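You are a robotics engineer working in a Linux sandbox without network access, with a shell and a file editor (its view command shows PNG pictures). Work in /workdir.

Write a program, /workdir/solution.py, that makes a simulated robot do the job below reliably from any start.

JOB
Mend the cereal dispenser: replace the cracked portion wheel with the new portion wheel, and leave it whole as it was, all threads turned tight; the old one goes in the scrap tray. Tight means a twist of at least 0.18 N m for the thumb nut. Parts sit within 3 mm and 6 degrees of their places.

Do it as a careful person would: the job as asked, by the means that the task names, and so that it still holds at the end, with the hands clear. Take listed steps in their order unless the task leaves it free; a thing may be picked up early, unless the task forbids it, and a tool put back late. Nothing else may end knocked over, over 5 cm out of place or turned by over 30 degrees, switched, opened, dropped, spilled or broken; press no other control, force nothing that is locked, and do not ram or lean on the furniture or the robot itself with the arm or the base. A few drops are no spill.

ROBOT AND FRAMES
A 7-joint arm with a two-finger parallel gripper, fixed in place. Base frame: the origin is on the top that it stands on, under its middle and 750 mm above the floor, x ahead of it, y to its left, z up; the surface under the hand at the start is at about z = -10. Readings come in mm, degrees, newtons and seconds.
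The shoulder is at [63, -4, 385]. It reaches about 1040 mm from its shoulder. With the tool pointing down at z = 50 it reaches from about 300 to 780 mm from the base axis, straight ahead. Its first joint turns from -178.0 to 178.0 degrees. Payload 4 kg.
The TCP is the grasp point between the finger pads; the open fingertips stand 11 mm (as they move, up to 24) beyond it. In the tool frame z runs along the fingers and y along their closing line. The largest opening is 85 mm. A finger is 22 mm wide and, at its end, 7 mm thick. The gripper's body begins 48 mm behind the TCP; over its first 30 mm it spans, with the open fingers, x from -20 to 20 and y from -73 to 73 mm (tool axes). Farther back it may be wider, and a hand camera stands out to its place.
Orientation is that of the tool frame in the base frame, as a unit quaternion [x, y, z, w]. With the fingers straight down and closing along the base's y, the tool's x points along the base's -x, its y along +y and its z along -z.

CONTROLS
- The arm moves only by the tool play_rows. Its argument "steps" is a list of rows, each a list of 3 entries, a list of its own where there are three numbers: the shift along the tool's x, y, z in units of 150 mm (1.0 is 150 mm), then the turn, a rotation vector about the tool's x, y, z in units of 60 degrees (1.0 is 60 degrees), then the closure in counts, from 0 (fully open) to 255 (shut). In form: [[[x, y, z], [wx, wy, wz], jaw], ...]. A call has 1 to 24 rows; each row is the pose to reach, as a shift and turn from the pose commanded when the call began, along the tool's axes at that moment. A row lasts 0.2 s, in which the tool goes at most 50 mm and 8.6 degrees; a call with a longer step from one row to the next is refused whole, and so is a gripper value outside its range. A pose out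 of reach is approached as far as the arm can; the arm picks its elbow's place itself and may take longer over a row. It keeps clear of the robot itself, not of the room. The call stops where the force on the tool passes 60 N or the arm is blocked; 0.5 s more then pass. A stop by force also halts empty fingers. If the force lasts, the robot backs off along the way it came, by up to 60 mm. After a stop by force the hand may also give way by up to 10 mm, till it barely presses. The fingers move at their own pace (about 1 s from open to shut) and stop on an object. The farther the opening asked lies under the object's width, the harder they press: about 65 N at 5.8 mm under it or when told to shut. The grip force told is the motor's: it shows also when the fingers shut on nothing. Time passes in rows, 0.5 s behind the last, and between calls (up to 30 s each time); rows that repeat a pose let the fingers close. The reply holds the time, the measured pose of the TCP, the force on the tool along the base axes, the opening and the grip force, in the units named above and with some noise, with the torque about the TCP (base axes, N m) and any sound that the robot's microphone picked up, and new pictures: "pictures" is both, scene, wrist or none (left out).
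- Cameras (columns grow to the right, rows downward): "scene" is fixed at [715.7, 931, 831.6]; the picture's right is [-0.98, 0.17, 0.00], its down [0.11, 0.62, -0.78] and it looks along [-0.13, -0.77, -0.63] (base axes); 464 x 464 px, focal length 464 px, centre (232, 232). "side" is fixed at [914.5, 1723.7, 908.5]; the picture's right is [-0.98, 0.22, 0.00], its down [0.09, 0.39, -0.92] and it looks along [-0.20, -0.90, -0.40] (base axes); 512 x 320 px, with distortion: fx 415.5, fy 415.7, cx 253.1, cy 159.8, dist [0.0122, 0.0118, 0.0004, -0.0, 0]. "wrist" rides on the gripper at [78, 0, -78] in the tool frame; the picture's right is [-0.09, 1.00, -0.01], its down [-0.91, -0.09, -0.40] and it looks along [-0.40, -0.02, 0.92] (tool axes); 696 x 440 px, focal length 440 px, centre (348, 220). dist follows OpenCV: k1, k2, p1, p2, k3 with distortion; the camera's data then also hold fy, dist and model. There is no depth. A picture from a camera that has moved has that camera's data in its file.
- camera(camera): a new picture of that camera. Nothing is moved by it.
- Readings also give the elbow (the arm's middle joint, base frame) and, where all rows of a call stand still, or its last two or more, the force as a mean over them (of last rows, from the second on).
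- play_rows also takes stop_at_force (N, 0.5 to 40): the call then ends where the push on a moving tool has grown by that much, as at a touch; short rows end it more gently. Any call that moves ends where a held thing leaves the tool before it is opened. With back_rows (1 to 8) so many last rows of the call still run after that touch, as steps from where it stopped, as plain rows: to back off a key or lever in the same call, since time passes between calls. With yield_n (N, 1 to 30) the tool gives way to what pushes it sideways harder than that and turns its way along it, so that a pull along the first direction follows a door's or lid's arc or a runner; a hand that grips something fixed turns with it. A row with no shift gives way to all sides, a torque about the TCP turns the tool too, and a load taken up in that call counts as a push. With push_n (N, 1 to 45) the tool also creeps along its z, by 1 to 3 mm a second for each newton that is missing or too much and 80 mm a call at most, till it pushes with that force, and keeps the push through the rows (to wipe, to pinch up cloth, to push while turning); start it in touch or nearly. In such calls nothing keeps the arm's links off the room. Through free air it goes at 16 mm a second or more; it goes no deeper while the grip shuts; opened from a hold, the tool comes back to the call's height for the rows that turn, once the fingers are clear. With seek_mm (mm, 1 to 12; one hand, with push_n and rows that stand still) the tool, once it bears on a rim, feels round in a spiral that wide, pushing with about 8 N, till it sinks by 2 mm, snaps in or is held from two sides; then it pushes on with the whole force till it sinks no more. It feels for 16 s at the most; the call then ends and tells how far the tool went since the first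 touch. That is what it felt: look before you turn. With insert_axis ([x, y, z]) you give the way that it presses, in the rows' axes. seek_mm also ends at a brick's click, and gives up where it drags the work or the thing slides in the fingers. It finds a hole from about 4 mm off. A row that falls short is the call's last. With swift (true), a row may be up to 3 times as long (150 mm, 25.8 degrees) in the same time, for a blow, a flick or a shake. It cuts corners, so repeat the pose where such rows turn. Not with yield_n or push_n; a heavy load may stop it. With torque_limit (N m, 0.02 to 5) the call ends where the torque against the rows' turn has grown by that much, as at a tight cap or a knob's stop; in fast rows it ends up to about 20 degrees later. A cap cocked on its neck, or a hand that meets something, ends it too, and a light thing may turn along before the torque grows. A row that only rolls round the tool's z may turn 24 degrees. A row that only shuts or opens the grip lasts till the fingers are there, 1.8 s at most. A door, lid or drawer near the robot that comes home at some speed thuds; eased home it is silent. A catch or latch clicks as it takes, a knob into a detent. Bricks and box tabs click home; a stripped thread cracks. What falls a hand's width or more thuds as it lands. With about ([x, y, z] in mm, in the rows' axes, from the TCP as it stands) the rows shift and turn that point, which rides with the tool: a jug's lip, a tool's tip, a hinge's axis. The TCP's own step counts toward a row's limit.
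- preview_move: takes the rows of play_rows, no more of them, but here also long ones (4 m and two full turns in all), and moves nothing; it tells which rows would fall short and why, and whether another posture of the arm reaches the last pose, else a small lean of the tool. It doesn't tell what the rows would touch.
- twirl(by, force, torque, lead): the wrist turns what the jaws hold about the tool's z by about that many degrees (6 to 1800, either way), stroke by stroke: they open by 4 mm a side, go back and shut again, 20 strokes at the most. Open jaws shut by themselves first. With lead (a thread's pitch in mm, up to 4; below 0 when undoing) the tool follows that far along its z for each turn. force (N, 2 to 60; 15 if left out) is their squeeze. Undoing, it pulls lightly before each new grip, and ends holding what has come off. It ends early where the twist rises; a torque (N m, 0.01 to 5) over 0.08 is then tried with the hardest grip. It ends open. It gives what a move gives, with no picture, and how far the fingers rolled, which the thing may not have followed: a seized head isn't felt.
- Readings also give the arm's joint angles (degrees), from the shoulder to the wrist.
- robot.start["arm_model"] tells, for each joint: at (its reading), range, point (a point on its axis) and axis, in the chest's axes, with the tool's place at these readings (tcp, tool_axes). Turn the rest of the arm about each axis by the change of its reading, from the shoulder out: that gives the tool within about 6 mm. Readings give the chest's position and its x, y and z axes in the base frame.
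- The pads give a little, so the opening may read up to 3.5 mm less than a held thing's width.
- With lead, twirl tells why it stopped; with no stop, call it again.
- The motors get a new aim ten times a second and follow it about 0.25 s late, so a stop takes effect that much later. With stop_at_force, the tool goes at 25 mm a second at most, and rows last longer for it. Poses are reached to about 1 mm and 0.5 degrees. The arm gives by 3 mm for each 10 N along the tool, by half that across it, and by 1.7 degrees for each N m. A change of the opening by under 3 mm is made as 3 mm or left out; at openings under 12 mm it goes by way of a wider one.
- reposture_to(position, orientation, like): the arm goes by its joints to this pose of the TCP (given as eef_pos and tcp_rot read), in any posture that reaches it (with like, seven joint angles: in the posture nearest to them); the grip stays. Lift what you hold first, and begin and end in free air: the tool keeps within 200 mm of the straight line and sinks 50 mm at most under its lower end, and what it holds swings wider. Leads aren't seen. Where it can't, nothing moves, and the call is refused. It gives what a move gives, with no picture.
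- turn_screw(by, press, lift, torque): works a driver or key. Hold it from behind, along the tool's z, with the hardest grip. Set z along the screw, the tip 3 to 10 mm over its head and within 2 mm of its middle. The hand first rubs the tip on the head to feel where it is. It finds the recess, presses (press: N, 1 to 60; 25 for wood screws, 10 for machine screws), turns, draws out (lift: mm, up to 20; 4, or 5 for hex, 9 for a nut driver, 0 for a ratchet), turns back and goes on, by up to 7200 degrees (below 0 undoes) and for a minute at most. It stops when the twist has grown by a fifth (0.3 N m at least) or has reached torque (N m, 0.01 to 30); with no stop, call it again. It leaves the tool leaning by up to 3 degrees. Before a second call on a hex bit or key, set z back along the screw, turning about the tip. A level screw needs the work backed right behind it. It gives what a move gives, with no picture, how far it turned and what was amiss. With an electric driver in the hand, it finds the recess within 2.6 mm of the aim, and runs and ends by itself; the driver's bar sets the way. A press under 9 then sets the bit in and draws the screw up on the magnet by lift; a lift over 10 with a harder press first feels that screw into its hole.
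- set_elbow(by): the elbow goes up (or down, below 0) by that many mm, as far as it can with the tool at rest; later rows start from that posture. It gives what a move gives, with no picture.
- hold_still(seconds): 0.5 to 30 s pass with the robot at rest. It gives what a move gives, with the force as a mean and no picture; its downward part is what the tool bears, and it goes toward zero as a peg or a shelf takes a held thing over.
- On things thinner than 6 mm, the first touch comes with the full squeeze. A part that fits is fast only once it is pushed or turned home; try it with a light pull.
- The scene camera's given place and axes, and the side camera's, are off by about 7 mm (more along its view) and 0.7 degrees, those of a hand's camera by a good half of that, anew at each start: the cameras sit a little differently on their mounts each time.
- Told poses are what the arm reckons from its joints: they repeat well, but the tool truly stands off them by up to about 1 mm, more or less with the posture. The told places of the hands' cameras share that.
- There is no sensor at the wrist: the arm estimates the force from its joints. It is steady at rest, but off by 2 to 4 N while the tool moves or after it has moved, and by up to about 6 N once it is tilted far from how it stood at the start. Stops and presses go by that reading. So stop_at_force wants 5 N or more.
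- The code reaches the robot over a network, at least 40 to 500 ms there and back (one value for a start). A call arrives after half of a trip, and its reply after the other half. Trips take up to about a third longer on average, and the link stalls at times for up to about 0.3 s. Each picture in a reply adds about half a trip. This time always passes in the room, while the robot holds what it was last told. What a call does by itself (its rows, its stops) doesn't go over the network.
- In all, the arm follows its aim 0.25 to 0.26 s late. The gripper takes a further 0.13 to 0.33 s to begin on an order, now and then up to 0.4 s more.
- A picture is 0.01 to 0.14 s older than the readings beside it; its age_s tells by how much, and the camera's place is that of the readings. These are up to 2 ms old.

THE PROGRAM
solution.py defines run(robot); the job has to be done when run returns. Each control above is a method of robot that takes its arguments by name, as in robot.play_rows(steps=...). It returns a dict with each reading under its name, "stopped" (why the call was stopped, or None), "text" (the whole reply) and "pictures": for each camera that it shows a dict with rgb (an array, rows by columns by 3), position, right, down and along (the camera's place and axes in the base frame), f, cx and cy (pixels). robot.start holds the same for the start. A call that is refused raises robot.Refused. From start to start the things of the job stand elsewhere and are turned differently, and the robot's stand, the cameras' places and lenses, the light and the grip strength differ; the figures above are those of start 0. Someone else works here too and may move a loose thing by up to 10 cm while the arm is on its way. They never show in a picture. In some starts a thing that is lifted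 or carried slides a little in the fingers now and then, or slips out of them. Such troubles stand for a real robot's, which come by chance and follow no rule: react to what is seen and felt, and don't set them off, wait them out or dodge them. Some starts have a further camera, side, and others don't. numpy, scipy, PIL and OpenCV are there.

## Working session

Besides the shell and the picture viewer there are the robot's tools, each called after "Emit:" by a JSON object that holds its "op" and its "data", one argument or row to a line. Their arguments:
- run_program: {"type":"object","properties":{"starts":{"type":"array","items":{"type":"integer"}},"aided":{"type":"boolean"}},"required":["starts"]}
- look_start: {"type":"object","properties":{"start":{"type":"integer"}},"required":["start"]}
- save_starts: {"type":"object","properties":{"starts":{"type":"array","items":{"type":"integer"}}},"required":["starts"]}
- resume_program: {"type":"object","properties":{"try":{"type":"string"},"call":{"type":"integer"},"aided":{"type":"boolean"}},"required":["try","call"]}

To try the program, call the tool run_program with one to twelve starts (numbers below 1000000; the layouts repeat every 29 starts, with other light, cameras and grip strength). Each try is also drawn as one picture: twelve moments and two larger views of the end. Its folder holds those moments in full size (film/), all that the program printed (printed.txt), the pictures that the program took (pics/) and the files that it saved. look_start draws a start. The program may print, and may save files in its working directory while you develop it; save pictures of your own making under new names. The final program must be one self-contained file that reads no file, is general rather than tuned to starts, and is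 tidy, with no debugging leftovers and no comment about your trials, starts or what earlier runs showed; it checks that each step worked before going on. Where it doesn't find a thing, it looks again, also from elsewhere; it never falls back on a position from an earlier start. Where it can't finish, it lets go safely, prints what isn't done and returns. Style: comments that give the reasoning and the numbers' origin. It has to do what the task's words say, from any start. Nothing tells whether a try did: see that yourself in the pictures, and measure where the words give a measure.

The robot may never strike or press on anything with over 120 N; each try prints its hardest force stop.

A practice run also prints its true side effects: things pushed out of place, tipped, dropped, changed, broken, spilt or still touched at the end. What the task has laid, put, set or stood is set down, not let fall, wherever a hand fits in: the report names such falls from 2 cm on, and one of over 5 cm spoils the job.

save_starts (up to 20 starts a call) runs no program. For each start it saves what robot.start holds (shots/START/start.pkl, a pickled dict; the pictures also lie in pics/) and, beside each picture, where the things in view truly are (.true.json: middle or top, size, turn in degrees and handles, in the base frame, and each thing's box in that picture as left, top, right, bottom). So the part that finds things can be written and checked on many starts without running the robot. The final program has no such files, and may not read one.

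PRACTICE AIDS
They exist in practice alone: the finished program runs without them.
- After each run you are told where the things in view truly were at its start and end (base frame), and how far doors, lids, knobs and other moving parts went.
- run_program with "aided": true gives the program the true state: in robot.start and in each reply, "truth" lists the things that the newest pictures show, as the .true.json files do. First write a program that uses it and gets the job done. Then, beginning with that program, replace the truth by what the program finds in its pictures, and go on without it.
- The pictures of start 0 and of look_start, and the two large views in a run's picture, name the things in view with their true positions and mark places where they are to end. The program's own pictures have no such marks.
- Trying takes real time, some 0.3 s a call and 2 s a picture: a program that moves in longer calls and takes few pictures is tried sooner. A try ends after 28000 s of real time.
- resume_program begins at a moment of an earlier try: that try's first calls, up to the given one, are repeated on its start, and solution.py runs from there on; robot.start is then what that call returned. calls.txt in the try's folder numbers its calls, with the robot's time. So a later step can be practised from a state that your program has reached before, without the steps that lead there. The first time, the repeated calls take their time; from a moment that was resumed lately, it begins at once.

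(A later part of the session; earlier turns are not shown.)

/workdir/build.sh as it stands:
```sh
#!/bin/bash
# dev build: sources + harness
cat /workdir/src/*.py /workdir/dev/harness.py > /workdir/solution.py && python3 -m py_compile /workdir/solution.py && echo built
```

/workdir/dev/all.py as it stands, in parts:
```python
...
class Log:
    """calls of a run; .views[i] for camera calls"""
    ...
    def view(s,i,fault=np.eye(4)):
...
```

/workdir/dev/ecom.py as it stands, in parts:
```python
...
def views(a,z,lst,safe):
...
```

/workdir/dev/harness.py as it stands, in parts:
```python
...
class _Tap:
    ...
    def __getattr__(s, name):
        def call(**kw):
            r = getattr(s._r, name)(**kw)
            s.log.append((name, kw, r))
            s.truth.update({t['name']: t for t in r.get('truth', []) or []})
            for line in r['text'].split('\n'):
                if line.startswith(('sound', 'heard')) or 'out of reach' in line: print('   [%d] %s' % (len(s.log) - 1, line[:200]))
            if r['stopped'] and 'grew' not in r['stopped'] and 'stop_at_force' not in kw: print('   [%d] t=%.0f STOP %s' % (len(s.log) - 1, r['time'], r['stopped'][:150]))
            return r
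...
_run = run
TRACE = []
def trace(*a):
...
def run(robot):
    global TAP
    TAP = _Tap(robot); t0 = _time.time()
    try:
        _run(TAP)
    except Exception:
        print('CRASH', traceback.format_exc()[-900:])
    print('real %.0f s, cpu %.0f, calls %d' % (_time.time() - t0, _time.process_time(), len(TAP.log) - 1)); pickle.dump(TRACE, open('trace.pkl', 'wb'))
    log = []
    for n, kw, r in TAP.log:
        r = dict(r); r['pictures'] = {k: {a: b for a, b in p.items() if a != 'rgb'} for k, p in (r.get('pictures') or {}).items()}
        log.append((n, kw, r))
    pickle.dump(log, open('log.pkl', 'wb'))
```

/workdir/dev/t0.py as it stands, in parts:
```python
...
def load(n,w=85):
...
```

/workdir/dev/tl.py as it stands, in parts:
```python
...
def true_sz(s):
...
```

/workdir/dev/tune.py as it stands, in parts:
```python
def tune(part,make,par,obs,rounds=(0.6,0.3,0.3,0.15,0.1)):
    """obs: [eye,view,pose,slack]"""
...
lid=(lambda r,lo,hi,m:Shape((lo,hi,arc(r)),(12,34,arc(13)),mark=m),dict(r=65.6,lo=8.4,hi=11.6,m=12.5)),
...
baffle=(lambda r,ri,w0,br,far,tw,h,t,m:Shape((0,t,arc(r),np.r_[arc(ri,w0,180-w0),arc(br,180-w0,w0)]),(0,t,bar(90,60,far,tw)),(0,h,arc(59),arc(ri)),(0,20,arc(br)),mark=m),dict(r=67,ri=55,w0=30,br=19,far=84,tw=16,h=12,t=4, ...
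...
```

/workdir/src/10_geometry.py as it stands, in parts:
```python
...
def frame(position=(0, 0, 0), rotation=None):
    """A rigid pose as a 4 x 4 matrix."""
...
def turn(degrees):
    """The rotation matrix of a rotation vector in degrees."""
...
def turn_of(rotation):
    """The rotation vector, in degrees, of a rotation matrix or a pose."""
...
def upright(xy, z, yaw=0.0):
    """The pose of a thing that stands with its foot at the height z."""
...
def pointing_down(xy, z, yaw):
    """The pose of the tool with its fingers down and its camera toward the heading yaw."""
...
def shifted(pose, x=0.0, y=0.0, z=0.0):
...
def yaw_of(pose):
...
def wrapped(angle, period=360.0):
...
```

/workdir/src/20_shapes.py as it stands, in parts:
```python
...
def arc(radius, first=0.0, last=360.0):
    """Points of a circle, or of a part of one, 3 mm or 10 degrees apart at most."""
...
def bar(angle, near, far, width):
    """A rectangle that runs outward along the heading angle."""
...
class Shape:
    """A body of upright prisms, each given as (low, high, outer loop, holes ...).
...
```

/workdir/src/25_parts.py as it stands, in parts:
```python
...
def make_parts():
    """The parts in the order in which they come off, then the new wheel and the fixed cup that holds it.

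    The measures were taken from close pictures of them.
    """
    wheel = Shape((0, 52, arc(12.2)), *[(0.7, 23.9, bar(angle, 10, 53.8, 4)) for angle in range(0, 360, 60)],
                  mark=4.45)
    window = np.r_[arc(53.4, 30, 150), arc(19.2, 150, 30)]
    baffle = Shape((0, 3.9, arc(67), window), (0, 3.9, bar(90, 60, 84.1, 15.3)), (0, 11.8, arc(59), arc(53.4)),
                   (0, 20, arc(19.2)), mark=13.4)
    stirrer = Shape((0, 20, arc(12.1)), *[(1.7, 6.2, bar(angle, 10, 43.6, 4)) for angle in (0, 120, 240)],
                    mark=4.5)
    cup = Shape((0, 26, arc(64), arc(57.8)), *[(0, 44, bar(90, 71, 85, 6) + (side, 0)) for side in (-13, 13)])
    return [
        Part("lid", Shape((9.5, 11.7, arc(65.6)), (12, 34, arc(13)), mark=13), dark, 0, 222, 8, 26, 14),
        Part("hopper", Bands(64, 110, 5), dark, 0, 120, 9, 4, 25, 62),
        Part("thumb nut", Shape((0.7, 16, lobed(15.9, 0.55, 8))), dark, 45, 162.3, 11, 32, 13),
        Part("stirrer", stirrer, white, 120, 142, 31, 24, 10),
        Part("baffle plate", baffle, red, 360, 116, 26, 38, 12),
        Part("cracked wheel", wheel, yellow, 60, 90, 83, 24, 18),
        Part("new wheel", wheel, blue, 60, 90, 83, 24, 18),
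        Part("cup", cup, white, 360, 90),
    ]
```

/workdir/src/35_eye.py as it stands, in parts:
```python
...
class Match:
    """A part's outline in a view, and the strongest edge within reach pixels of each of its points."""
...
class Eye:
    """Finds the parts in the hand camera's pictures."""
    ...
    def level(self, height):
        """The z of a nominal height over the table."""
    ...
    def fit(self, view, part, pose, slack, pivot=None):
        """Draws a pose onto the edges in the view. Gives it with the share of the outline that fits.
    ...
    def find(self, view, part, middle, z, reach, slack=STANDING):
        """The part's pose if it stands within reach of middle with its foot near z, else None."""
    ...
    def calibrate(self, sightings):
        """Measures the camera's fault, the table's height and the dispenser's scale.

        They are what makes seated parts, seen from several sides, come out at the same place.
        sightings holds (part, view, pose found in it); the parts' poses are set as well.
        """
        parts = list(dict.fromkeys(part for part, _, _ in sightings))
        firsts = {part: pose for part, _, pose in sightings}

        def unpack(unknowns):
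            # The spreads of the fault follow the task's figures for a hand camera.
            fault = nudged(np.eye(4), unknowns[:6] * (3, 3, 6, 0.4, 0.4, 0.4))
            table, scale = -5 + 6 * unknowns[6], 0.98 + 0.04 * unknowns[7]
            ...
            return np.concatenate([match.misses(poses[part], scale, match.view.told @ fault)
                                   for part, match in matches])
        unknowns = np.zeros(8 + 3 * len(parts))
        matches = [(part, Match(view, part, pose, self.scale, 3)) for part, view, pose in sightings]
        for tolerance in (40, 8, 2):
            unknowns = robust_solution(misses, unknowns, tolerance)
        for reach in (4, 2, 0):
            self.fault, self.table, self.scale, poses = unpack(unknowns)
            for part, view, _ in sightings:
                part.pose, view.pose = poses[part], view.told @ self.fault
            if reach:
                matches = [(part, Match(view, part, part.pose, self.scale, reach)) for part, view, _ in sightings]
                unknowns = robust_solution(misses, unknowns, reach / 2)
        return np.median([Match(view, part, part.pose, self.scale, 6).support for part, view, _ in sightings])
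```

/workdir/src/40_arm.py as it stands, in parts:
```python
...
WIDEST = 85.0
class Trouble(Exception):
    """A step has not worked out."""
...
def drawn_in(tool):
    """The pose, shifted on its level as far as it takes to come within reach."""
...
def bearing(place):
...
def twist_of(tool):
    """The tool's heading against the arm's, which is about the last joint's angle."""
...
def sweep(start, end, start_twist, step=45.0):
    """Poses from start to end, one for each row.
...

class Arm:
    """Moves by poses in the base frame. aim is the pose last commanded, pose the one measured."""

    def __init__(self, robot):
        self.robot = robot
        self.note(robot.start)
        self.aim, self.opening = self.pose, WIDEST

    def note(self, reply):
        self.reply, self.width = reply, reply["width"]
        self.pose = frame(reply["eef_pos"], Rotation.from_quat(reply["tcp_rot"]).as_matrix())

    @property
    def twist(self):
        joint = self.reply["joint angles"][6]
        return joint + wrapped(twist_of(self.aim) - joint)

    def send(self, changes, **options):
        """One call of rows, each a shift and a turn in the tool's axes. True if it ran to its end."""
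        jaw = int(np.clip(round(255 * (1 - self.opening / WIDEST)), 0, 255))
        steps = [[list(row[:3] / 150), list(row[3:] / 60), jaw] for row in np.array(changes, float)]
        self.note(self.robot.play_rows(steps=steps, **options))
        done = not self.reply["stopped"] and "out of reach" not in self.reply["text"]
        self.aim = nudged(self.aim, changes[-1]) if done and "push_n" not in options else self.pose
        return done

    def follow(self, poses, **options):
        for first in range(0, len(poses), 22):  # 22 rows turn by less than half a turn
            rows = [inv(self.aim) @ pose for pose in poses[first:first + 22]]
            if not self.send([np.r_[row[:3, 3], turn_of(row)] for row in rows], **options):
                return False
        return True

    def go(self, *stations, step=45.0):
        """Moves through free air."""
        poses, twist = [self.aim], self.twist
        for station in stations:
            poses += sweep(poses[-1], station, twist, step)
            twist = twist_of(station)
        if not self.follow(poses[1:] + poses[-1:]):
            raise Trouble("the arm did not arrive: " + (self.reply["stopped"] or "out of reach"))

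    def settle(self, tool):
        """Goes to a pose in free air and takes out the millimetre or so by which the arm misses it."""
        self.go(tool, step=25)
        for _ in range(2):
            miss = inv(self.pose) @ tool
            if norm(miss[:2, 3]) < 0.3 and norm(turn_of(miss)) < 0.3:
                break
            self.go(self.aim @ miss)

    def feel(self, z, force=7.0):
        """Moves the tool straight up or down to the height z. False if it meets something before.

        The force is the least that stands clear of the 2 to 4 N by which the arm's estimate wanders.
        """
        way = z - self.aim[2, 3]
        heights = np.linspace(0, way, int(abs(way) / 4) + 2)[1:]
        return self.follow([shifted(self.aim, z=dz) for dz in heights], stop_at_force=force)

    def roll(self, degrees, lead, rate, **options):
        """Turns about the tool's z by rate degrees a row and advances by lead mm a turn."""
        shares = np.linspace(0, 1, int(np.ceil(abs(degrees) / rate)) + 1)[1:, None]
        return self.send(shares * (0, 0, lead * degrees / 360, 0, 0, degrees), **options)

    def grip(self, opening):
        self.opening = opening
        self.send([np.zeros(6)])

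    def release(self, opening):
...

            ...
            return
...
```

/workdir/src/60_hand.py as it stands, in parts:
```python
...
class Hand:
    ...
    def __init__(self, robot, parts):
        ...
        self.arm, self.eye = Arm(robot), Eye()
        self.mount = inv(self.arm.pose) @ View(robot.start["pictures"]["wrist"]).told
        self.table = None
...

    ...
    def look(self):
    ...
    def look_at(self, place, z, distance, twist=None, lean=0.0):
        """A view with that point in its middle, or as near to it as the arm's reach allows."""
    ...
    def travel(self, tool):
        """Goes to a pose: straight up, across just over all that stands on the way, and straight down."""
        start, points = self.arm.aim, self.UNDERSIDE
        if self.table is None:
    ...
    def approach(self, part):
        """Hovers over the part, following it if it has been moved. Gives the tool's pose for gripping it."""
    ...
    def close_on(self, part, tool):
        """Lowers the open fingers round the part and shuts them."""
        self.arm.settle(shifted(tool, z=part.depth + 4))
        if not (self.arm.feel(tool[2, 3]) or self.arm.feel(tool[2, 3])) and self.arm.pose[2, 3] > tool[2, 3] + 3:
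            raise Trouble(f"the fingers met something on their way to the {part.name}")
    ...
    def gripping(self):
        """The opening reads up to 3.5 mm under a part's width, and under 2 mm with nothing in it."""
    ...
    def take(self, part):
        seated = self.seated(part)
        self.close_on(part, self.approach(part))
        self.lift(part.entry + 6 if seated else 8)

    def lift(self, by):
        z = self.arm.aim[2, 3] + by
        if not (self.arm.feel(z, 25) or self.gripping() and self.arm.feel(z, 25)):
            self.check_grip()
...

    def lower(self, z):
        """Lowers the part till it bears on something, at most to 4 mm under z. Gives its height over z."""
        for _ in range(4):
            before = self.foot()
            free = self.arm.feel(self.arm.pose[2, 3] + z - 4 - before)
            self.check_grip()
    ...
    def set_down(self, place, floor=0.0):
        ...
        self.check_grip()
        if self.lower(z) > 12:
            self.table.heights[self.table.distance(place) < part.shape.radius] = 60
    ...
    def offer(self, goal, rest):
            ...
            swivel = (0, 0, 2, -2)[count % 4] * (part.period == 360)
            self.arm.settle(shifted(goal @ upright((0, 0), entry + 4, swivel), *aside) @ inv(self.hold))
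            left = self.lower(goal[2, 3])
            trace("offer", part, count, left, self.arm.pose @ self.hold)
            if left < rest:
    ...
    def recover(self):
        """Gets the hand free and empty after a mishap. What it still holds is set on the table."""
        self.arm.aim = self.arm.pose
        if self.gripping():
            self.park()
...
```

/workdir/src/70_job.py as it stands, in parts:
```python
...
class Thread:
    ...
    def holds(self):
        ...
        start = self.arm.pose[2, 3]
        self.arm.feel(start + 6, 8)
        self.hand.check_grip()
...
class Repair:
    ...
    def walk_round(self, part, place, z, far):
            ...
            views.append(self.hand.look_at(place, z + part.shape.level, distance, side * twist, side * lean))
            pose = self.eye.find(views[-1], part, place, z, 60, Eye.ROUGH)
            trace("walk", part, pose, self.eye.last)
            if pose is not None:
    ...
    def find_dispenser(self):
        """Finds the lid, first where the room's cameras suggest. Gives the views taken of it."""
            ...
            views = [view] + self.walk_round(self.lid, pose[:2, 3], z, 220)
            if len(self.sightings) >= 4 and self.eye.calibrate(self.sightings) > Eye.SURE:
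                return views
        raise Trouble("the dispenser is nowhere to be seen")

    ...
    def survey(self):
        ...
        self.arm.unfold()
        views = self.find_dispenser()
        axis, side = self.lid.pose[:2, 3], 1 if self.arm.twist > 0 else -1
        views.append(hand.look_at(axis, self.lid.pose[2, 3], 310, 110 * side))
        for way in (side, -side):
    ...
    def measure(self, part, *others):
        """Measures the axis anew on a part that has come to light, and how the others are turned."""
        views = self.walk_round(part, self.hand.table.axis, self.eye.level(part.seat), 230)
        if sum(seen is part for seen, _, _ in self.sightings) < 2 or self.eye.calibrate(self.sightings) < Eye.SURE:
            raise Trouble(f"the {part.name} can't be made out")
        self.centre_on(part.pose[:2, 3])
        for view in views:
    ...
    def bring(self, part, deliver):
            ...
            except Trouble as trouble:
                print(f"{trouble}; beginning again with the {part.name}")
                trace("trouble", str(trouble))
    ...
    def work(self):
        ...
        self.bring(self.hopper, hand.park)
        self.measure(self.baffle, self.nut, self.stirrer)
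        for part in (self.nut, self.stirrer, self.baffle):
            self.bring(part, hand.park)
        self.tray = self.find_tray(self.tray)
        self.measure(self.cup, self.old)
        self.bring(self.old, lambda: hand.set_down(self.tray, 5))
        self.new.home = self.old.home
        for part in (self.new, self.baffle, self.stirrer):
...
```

View /workdir/v/m.png

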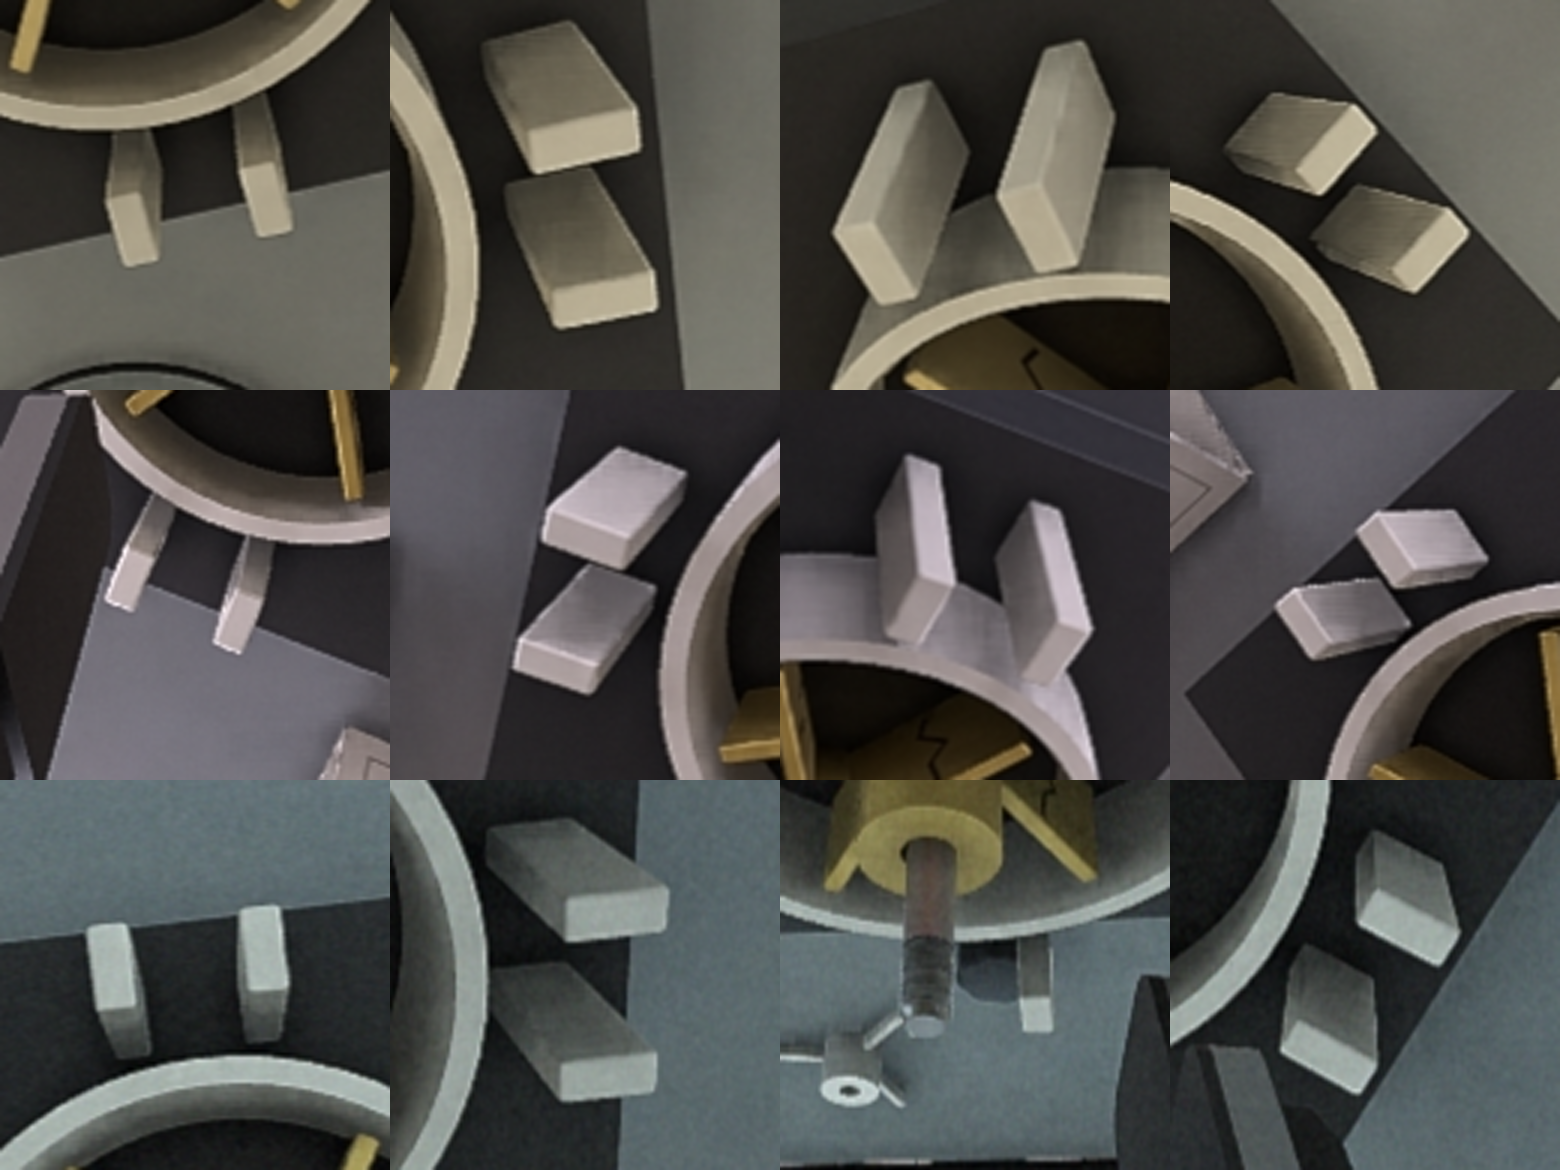

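```bash
cd /workdir && python3 - <<'E'
def sub(p,*pairs):
    s=open(p).read()
    for a,b in pairs:
        assert a in s,(p,a)
        s=s.replace(a,b)
    open(p,'w').write(s)
open('dev/sub.py','w').write('''def sub(p,*pairs):
    s=open(p).read()
    for a,b in pairs:
        assert a in s,(p,a)
        s=s.replace(a,b)
    open(p,'w').write(s)
def between(p,a,b,new):
    s=open(p).read(); i=s.index(a); j=s.index(b,i) if b else len(s)
    open(p,'w').write(s[:i]+new+s[j:])
''')
exec(open('dev/sub.py').read())
sub('src/35_eye.py',
("sightings holds (part, view, pose found in it); the parts' poses are set as well.","sightings holds (part, view, pose found in it). Gives the parts' poses, or None if they don't agree."),
('''            for part, view, _ in sightings:
                part.pose, view.pose = poses[part], view.told @ self.fault
''','''            for _, view, _ in sightings:
                view.pose = view.told @ self.fault
'''),
("Match(view, part, part.pose, self.scale, reach))","Match(view, part, poses[part], self.scale, reach))"),
("        return np.median([Match(view, part, part.pose, self.scale, 6).support for part, view, _ in sightings])",
"""        supports = [Match(view, part, poses[part], self.scale, 6).support for part, view, _ in sightings]
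        trace("calibrate", np.array(supports))
        return poses if np.median(supports) > self.SURE else None"""))
between('src/40_arm.py','class Arm:',None,'''class Arm:
    """Moves by poses in the base frame.

    The arm misses its aim by a millimetre or so, and that drifts only over seconds. So all
    rows are counted from the measured pose, which takes most of it out of short moves.
    """

    def __init__(self, robot):
        self.robot, self.opening = robot, WIDEST
        self.note(robot.start)

    def note(self, reply):
        self.reply, self.width = reply, reply["width"]
        self.pose = frame(reply["eef_pos"], Rotation.from_quat(reply["tcp_rot"]).as_matrix())
        joint = reply["joint angles"][6]
        self.twist = joint + wrapped(twist_of(self.pose) - joint)

    def send(self, changes, **options):
        """One call of rows, each a shift and a turn in the tool's axes. True if it ran to its end."""
        jaw = int(np.clip(round(255 * (1 - self.opening / WIDEST)), 0, 255))
        steps = [[list(row[:3] / 150), list(row[3:] / 60), jaw] for row in np.array(changes, float)]
        self.note(self.robot.play_rows(steps=steps, **options))
        return not self.reply["stopped"] and "out of reach" not in self.reply["text"]

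    def follow(self, poses, **options):
        for first in range(0, len(poses), 22):  # 22 rows turn by less than half a turn
            rows = [inv(self.pose) @ pose for pose in poses[first:first + 22]]
            if not self.send([np.r_[row[:3, 3], turn_of(row)] for row in rows], **options):
                return False
        return True

    def go(self, *stations, step=44.0):
        """Moves through free air."""
        poses, twist = [self.pose], self.twist
        for station in stations:
            poses += sweep(poses[-1], station, twist, step)
            twist = twist_of(station)
        if not self.follow(poses[1:] + poses[-1:]):
            raise Trouble("the arm did not arrive: " + (self.reply["stopped"] or "out of reach"))

    def feel(self, tool, force=7.0):
        """Moves straight up or down to a pose. False if it meets something before.

        The force is the least that stands clear of the 2 to 4 N by which the arm's estimate wanders.
        """
        way = self.pose[2, 3] - tool[2, 3]
        heights = np.linspace(way, 0, int(abs(way) / 4.5) + 2)[1:]
        return self.follow([shifted(tool, z=z) for z in heights], stop_at_force=force)

    def roll(self, degrees, lead, rate, **options):
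        """Turns about the tool's z by rate degrees a row and advances by lead mm a turn."""
        shares = np.linspace(0, 1, int(np.ceil(abs(degrees) / rate)) + 1)[1:, None]
        return self.send(shares * (0, 0, lead * degrees / 360, 0, 0, degrees), **options)

    def grip(self, opening):
        self.opening = opening
        self.send([np.zeros(6)])

    def release(self, opening):
        """Eases the squeeze off before opening, as a light part jumps when it is let go at once."""
        for stage in (self.width - 0.5, self.width + 3, opening):
            self.grip(stage)

    def unfold(self):
        """Brings the elbow up and the last joint off its end, so that the hand can turn either way."""
        place = self.pose[:3, 3]
        twist = np.clip(self.twist, -110, 110)
        tool = drawn_in(pointing_down(place, max(place[2], 430), bearing(place) + twist))
        if self.reply["joint angles"][1] > 0:
            self.go(tool)
            return
        like = [bearing(place), 20, 0, 80, 0, 80, float(twist)]
        self.note(self.robot.reposture_to(position=list(tool[:3, 3]), like=like,
                                          orientation=list(Rotation.from_matrix(tool[:3, :3]).as_quat())))
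''')
sub('src/60_hand.py',
('''        self.arm.settle(shifted(tool, z=part.depth + 4))
        if not (self.arm.feel(tool[2, 3]) or self.arm.feel(tool[2, 3])) and''','''        self.arm.go(shifted(tool, z=part.depth + 6), step=20)
        if not (self.arm.feel(tool) or self.arm.feel(tool)) and'''),
('''        z = self.arm.aim[2, 3] + by
        if not (self.arm.feel(z, 25) or self.gripping() and self.arm.feel(z, 25)):''','''        tool = shifted(self.arm.pose, z=by)
        if not (self.arm.feel(tool, 25) or self.gripping() and self.arm.feel(tool, 25)):'''),
("self.arm.feel(self.arm.pose[2, 3] + z - 4 - before)","self.arm.feel(shifted(tool, z=z - 4 - (tool @ self.hold)[2, 3]))\n            tool = self.arm.pose"),
('''    def lower(self, z):
        """Lowers the part till it bears on something, at most to 4 mm under z. Gives its height over z."""
''','''    def lower(self, goal):
        """Lowers the part till it bears on something, 4 mm past the goal at most. Gives its height over the goal."""
        tool, z = goal @ inv(self.hold), goal[2, 3]
'''),
("if self.lower(z) > 12:","if self.lower(tool @ self.hold) > 12:"),
('''            self.arm.settle(shifted(goal @ upright((0, 0), entry + 4, swivel), *aside) @ inv(self.hold))
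            left = self.lower(goal[2, 3])
''','''            aim = shifted(goal @ upright((0, 0), 0, swivel), *aside)
            self.arm.go(shifted(aim, z=entry + 6) @ inv(self.hold), step=20)
            left = self.lower(aim)
'''),
("        self.arm.aim = self.arm.pose\n",""),
("self.arm.aim","self.arm.pose"),
('''        self.close_on(part, self.approach(part))
''','''        self.close_on(part, self.approach(part))
        if DATA:
            self.look(); trace("gripped", part, self.arm.pose @ self.hold)
'''))
sub('src/70_job.py',
("self.arm.feel(start + 6, 8)","self.arm.feel(shifted(self.arm.pose, z=6), 8)"),
('''            pose = self.eye.find(views[-1], part, place, z, 60, Eye.ROUGH)
''','''            if part.home is None:
                pose = self.eye.find(views[-1], part, place, z, 60, Eye.ROUGH)
            else:
                pose, self.eye.last = self.eye.fit(views[-1], part, part.home, Eye.STANDING / 2)
'''),
('''            if len(self.sightings) >= 4 and self.eye.calibrate(self.sightings) > Eye.SURE:
                return views
''','''            poses = len(self.sightings) >= 4 and self.eye.calibrate(self.sightings)
            if poses:
                return poses[self.lid][:2, 3], views
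'''),
('''        views = self.find_dispenser()
        axis, side = self.lid.pose[:2, 3], 1 if self.arm.twist > 0 else -1
        views.append(hand.look_at(axis, self.lid.pose[2, 3], 310, 110 * side))''','''        axis, views = self.find_dispenser()
        side = 1 if self.arm.twist > 0 else -1
        views.append(hand.look_at(axis, self.eye.level(self.lid.seat), 310, 110 * side))'''),
('''        if sum(seen is part for seen, _, _ in self.sightings) < 2 or self.eye.calibrate(self.sightings) < Eye.SURE:
            raise Trouble(f"the {part.name} can't be made out")
''','''        poses = sum(seen is part for seen, _, _ in self.sightings) >= 2 and self.eye.calibrate(self.sightings)
        if not poses:
            raise Trouble(f"the {part.name} can't be made out")
        part.pose = poses[part]
'''),
('''        self.measure(self.baffle, self.nut, self.stirrer)
''','''        self.baffle.home = None
        self.measure(self.baffle, self.nut, self.stirrer)
        self.cup.home = upright(hand.table.axis, self.eye.level(self.cup.seat), yaw_of(self.baffle.home))
'''),
('''        self.measure(self.cup, self.old)
''','''        self.measure(self.cup, self.old)
        self.baffle.home[:3, :3] = self.cup.pose[:3, :3]
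'''))
sub('dev/harness.py',("TRACE = []","TRACE = []; DATA = True"))
E
cat > /tmp/c.py <<'E'
__name__='x'
exec(open('/workdir/dev/tl.py').read()); exec(open('/workdir/dev/tune.py').read())
obs=[]; cup=make_parts()[-1]
for d in ('016_start29','016_start30','016_start31','016_start32'):
    L=Log(d); TR=pickle.load(open(L.d+'/trace.pkl','rb')); (S,Z),T=true_sz(L.start)
    c=[t for t in TR if t[1]=='centre'][1]; e=Eye(); e.scale,e.table,e.fault=S,Z,c[5]
    pose=upright(c[2],Z+90*S,T['baffle plate']['yaw'])
    for t in TR:
        if t[1]=='walk' and t[2]=='cup': obs.append([e,L.view(t[0],c[5]),pose,np.array([2,2,.3,0,0,1])])
tune(cup,cupshape,dict(ro=64,ri=58,h=26,near=71,far=85,y0=9.5,y1=15.5,ph=40),obs)
E
python3 /tmp/c.py
```

```text
cup 0.411 {'ro': 63.4, 'ri': 56.95, 'h': 25.4, 'near': 70.95, 'far': 84.75, 'y0': 9.4, 'y1': 16.05, 'ph': 41.9} [0.88 0.82 0.72 0.84 0.94 0.79 0.85 0.82 0.94 0.86 0.68 0.93 0.9  0.79 0.57 0.89]
```

```bash
cd /workdir && python3 - <<'E'
exec(open('dev/sub.py').read())
sub('src/25_parts.py',("Shape((0, 26, arc(64), arc(57.8)), *[(0, 44, bar(90, 71, 85, 6) + (side, 0)) for side in (-13, 13)])","Shape((0, 25.5, arc(63.5), arc(57)), *[(0, 42, bar(90, 71, 84.8, 6.5) + (side, 0)) for side in (-12.7, 12.7)])"))
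sub('src/70_job.py',('print(f"{trouble}; beginning again with the {part.name}")','print(f"{str(trouble)[:90]}; beginning again with the {part.name}")'))
sub('dev/harness.py',("r['stopped'][:150]","r['stopped'][:90]"),("traceback.format_exc()[-900:]","traceback.format_exc()[-400:]"))
E
./build.sh
```

```text
built
```

Emit:
{"op": "run_program", "data": {
  "starts": [33,34,35,36],
  "aided": true
}}

```text
start 33: the program ran to its end; ended at 809 s after 360 calls; force stops 0; side effects: none; picture: runs/017_start33/film.png
truly, at the start (base frame, mm): portion wheel middle [504.0, 258.0, 21.0], turned -121.0 degrees; baffle plate middle [658.0, 308.0, 121.0], turned -135.0 degrees; cereal stirrer middle [645.0, 307.0, 146.0], turned -135.0 degrees; cereal hopper middle [652.0, 314.0, 169.0], turned -135.0 degrees; hopper lid middle [652.0, 314.0, 233.0], turned -135.0 degrees; thumb nut middle [652.0, 314.0, 165.0], turned -135.0 degrees; cracked portion wheel middle [652.0, 314.0, 111.0], turned -135.0 degrees; scrap top [552.0, -53.0, -1.0], turned -159.0 degrees; scrap tray middle [552.0, -53.0, 10.0], turned -159.0 degrees
truly, at the end (base frame, mm): portion wheel middle [652.0, 315.0, 111.0], turned -138.0 degrees; baffle plate middle [658.0, 309.0, 121.0], turned -135.0 degrees; cereal stirrer middle [645.0, 306.0, 146.0], turned -128.0 degrees; cereal hopper middle [364.0, 331.0, 50.0], turned -155.0 degrees; hopper lid middle [466.0, 460.0, 12.0], turned -114.0 degrees; thumb nut middle [615.0, 307.0, 123.0], turned -106.0 degrees; cracked portion wheel middle [552.0, -50.0, 25.0], turned 160.0 degrees; scrap top [552.0, -53.0, -1.0], turned -159.0 degrees
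the thumb nut does not get tight; beginning again with the thumb nut
   [349] out of reach, approached as far as the arm can: row 6 (row 6: the arm would meet the robot's body; short by 34.0 mm and 2.0 degrees)
the arm did not arrive: out of reach; beginning again with the thumb nut
   [352] out of reach, approached as far as the arm can: row 3 (row 3: the arm would meet the robot's body; short by 37.0 mm and 2.0 degrees)
the arm did not arrive: out of reach; beginning again with the thumb nut
   [355] out of reach, approached as far as the arm can: row 3 (row 3: the arm would meet the robot's body; short by 36.0 mm and 2.0 degrees)
the arm did not arrive: out of reach; beginning again with the thumb nut
   [358] out of reach, approached as far as the arm can: row 3 (row 3: the arm would meet the robot's body; short by 31.0 mm and 1.0 degrees)
the arm did not arrive: out of reach; beginning again with the thumb nut
   [360] out of reach, approached as far as the arm can: row 2 (row 2: the arm would meet the robot's body; short by 9.0 mm and 0.0 degrees)
CRASH 34, in bring
    self.hand.recover()
    ~~~~~~~~~~~~~~~~~^^
  File "solution.py", line 1024, in recover
    self.arm.go(shifted(self.arm.pose, z=60), step=20)
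    ~~~~~~~~~~~^^^^^^^^^^^^^^^^^^^^^^^^^^^^^^^^^^^^^^^
  File "solution.py", line 614, in go
    raise Trouble("the arm did not arrive: " + (self.reply["stopped"] or "out of reach"))
<run_path>.Trouble: the arm did not arrive: out of reach

real 649 s, cpu 14, calls 360

start 34: the program ran to its end; ended at 734 s after 354 calls; force stops 4, the hardest at 124 N; side effects: none; picture: runs/017_start34/film.png
truly, at the start (base frame, mm): portion wheel middle [500.0, 223.0, 24.0], turned 9.0 degrees; baffle plate middle [330.0, 259.0, 117.0], turned 11.0 degrees; cereal stirrer middle [341.0, 253.0, 142.0], turned 11.0 degrees; cereal hopper middle [332.0, 251.0, 163.0], turned 11.0 degrees; hopper lid middle [332.0, 251.0, 223.0], turned 11.0 degrees; thumb nut middle [332.0, 251.0, 159.0], turned 11.0 degrees; cracked portion wheel middle [332.0, 251.0, 108.0], turned 11.0 degrees; scrap top [588.0, 436.0, 3.0], turned 0.0 degrees
truly, at the end (base frame, mm): portion wheel middle [332.0, 251.0, 108.0], turned 22.0 degrees; baffle plate middle [332.0, 259.0, 117.0], turned 11.0 degrees; cereal stirrer middle [341.0, 255.0, 142.0], turned 22.0 degrees; cereal hopper middle [370.0, 479.0, 51.0], turned 32.0 degrees; hopper lid middle [461.0, 61.0, 15.0], turned -29.0 degrees; thumb nut middle [301.0, 235.0, 126.0], turned -125.0 degrees; cracked portion wheel middle [590.0, 434.0, 28.0], turned -9.0 degrees; scrap top [588.0, 436.0, 3.0], turned 0.0 degrees; leaflet middle [-7.0, 433.0, 124.0], turned 23.0 degrees; scrap tray middle [588.0, 436.0, 14.0], turned 0.0 degrees
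the hopper is not between the fingers; beginning again with the hopper
the thumb nut does not get tight; beginning again with the thumb nut
   [343] t=712 STOP stopped in row 4: the force on the tool passed its limit at 63 N (the readings are from af
the arm did not arrive: stopped in row 4: the force on the tool passed its limit at 63 N (; beginning again with the thumb nut
   [346] t=718 STOP stopped in row 8: the force on the tool passed its limit at 124 N (the readings are from a
the arm did not arrive: stopped in row 8: the force on the tool passed its limit at 124 N ; beginning again with the thumb nut
   [349] t=726 STOP stopped in row 8: the force on the tool passed its limit at 112 N (the readings are from a
the arm did not arrive: stopped in row 8: the force on the tool passed its limit at 112 N ; beginning again with the thumb nut
   [352] t=731 STOP stopped in row 8: the force on the tool passed its limit at 74 N (the readings are from af
the arm did not arrive: stopped in row 8: the force on the tool passed its limit at 74 N (; beginning again with the thumb nut
CRASH 
    _run(TAP)
    ~~~~^^^^^
  File "solution.py", line 1260, in run
    Repair(robot).work()
    ~~~~~~~~~~~~~~~~~~^^
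  File "solution.py", line 1254, in work
    self.bring(self.nut, self.thread.do_up)
    ~~~~~~~~~~^^^^^^^^^^^^^^^^^^^^^^^^^^^^^
  File "solution.py", line 1235, in bring
    raise Trouble(f"the {part.name} could not be moved")
<run_path>.Trouble: the thumb nut could not be moved

real 592 s, cpu 14, calls 354

start 35: the program ran to its end; ended at 829 s after 395 calls; force stops 4, the hardest at 93 N; side effects: none; picture: runs/017_start35/film.png
truly, at the start (base frame, mm): portion wheel middle [434.0, 166.0, 26.0], turned -161.0 degrees; baffle plate middle [431.0, 339.0, 130.0], turned -121.0 degrees; cereal stirrer middle [418.0, 334.0, 156.0], turned -121.0 degrees; cereal hopper middle [423.0, 343.0, 180.0], turned -121.0 degrees; hopper lid middle [423.0, 343.0, 246.0], turned -121.0 degrees; thumb nut middle [423.0, 343.0, 175.0], turned -121.0 degrees; cracked portion wheel middle [423.0, 343.0, 119.0], turned -121.0 degrees; scrap top [337.0, -15.0, 3.0], turned -121.0 degrees
truly, at the end (base frame, mm): portion wheel middle [424.0, 343.0, 119.0], turned 176.0 degrees; baffle plate middle [432.0, 339.0, 130.0], turned -121.0 degrees; cereal stirrer middle [419.0, 334.0, 156.0], turned -117.0 degrees; cereal hopper middle [615.0, 186.0, 56.0], turned -90.0 degrees; hopper lid middle [186.0, 381.0, 17.0], turned -91.0 degrees; thumb nut middle [391.0, 324.0, 132.0], turned 77.0 degrees; cracked portion wheel middle [339.0, -18.0, 30.0], turned 80.0 degrees; scrap top [337.0, -15.0, 3.0], turned -121.0 degrees; leaflet middle [761.0, 504.0, 130.0], turned -103.0 degrees; scrap tray middle [337.0, -15.0, 14.0], turned -121.0 degrees
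the thumb nut does not get tight; beginning again with the thumb nut
   [384] t=810 STOP stopped in row 3: the force on the tool passed its limit at 74 N (the readings are from af
the arm did not arrive: stopped in row 3: the force on the tool passed its limit at 74 N (; beginning again with the thumb nut
   [387] t=816 STOP stopped in row 8: the force on the tool passed its limit at 93 N (the readings are from af
the arm did not arrive: stopped in row 8: the force on the tool passed its limit at 93 N (; beginning again with the thumb nut
   [390] t=821 STOP stopped in row 8: the force on the tool passed its limit at 73 N (the readings are from af
the arm did not arrive: stopped in row 8: the force on the tool passed its limit at 73 N (; beginning again with the thumb nut
   [393] t=826 STOP stopped in row 8: the force on the tool passed its limit at 75 N (the readings are from af
the arm did not arrive: stopped in row 8: the force on the tool passed its limit at 75 N (; beginning again with the thumb nut
CRASH 
    _run(TAP)
    ~~~~^^^^^
  File "solution.py", line 1260, in run
    Repair(robot).work()
    ~~~~~~~~~~~~~~~~~~^^
  File "solution.py", line 1254, in work
    self.bring(self.nut, self.thread.do_up)
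    ~~~~~~~~~~^^^^^^^^^^^^^^^^^^^^^^^^^^^^^
  File "solution.py", line 1235, in bring
    raise Trouble(f"the {part.name} could not be moved")
<run_path>.Trouble: the thumb nut could not be moved

real 732 s, cpu 12, calls 395

start 36: the program ran to its end; ended at 81 s after 42 calls; force stops 0; side effects: cd hopper is still touched; picture: runs/017_start36/film.png
truly, at the start (base frame, mm): portion wheel middle [504.0, 339.0, 20.0], turned -179.0 degrees; baffle plate middle [271.0, 312.0, 121.0], turned 30.0 degrees; cereal stirrer middle [285.0, 309.0, 148.0], turned 30.0 degrees; cereal hopper middle [276.0, 304.0, 171.0], turned 30.0 degrees; hopper lid middle [276.0, 304.0, 236.0], turned 30.0 degrees; thumb nut middle [276.0, 304.0, 166.0], turned 30.0 degrees; cracked portion wheel middle [276.0, 304.0, 111.0], turned 30.0 degrees; scrap top [469.0, 565.0, -2.0], turned 24.0 degrees; leaflet middle [-98.0, 388.0, 119.0], turned 40.0 degrees
truly, at the end (base frame, mm): portion wheel middle [504.0, 339.0, 20.0], turned -179.0 degrees; baffle plate middle [271.0, 310.0, 121.0], turned 30.0 degrees; cereal stirrer middle [285.0, 309.0, 148.0], turned 30.0 degrees; cereal hopper middle [631.0, 235.0, 50.0], turned 80.0 degrees; hopper lid middle [467.0, 160.0, 11.0], turned -11.0 degrees; thumb nut middle [276.0, 304.0, 166.0], turned 30.0 degrees; cracked portion wheel middle [276.0, 304.0, 111.0], turned 30.0 degrees; scrap top [469.0, 565.0, -2.0], turned 24.0 degrees; toppings sign middle [933.0, 548.0, 15.0], turned 67.0 degrees; scrap tray middle [469.0, 565.0, 9.0], turned 24.0 degrees; cross divider middle [815.0, 631.0, 20.0], turned -6.0 degrees
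something is in the way of the hopper; beginning again with the hopper
CRASH 
    ~~~~~~~~~~~~~~~~~^^
  File "solution.py", line 1018, in recover
    self.park()
    ~~~~~~~~~^^
  File "solution.py", line 982, in park
    self.set_down(self.free_place(self.held))
    ~~~~~~~~~~~~~^^^^^^^^^^^^^^^^^^^^^^^^^^^^
  File "solution.py", line 976, in set_down
    raise Trouble(f"something is in the way of the {part.name}")
<run_path>.Trouble: something is in the way of the hopper

real 81 s, cpu 5, calls 42
```

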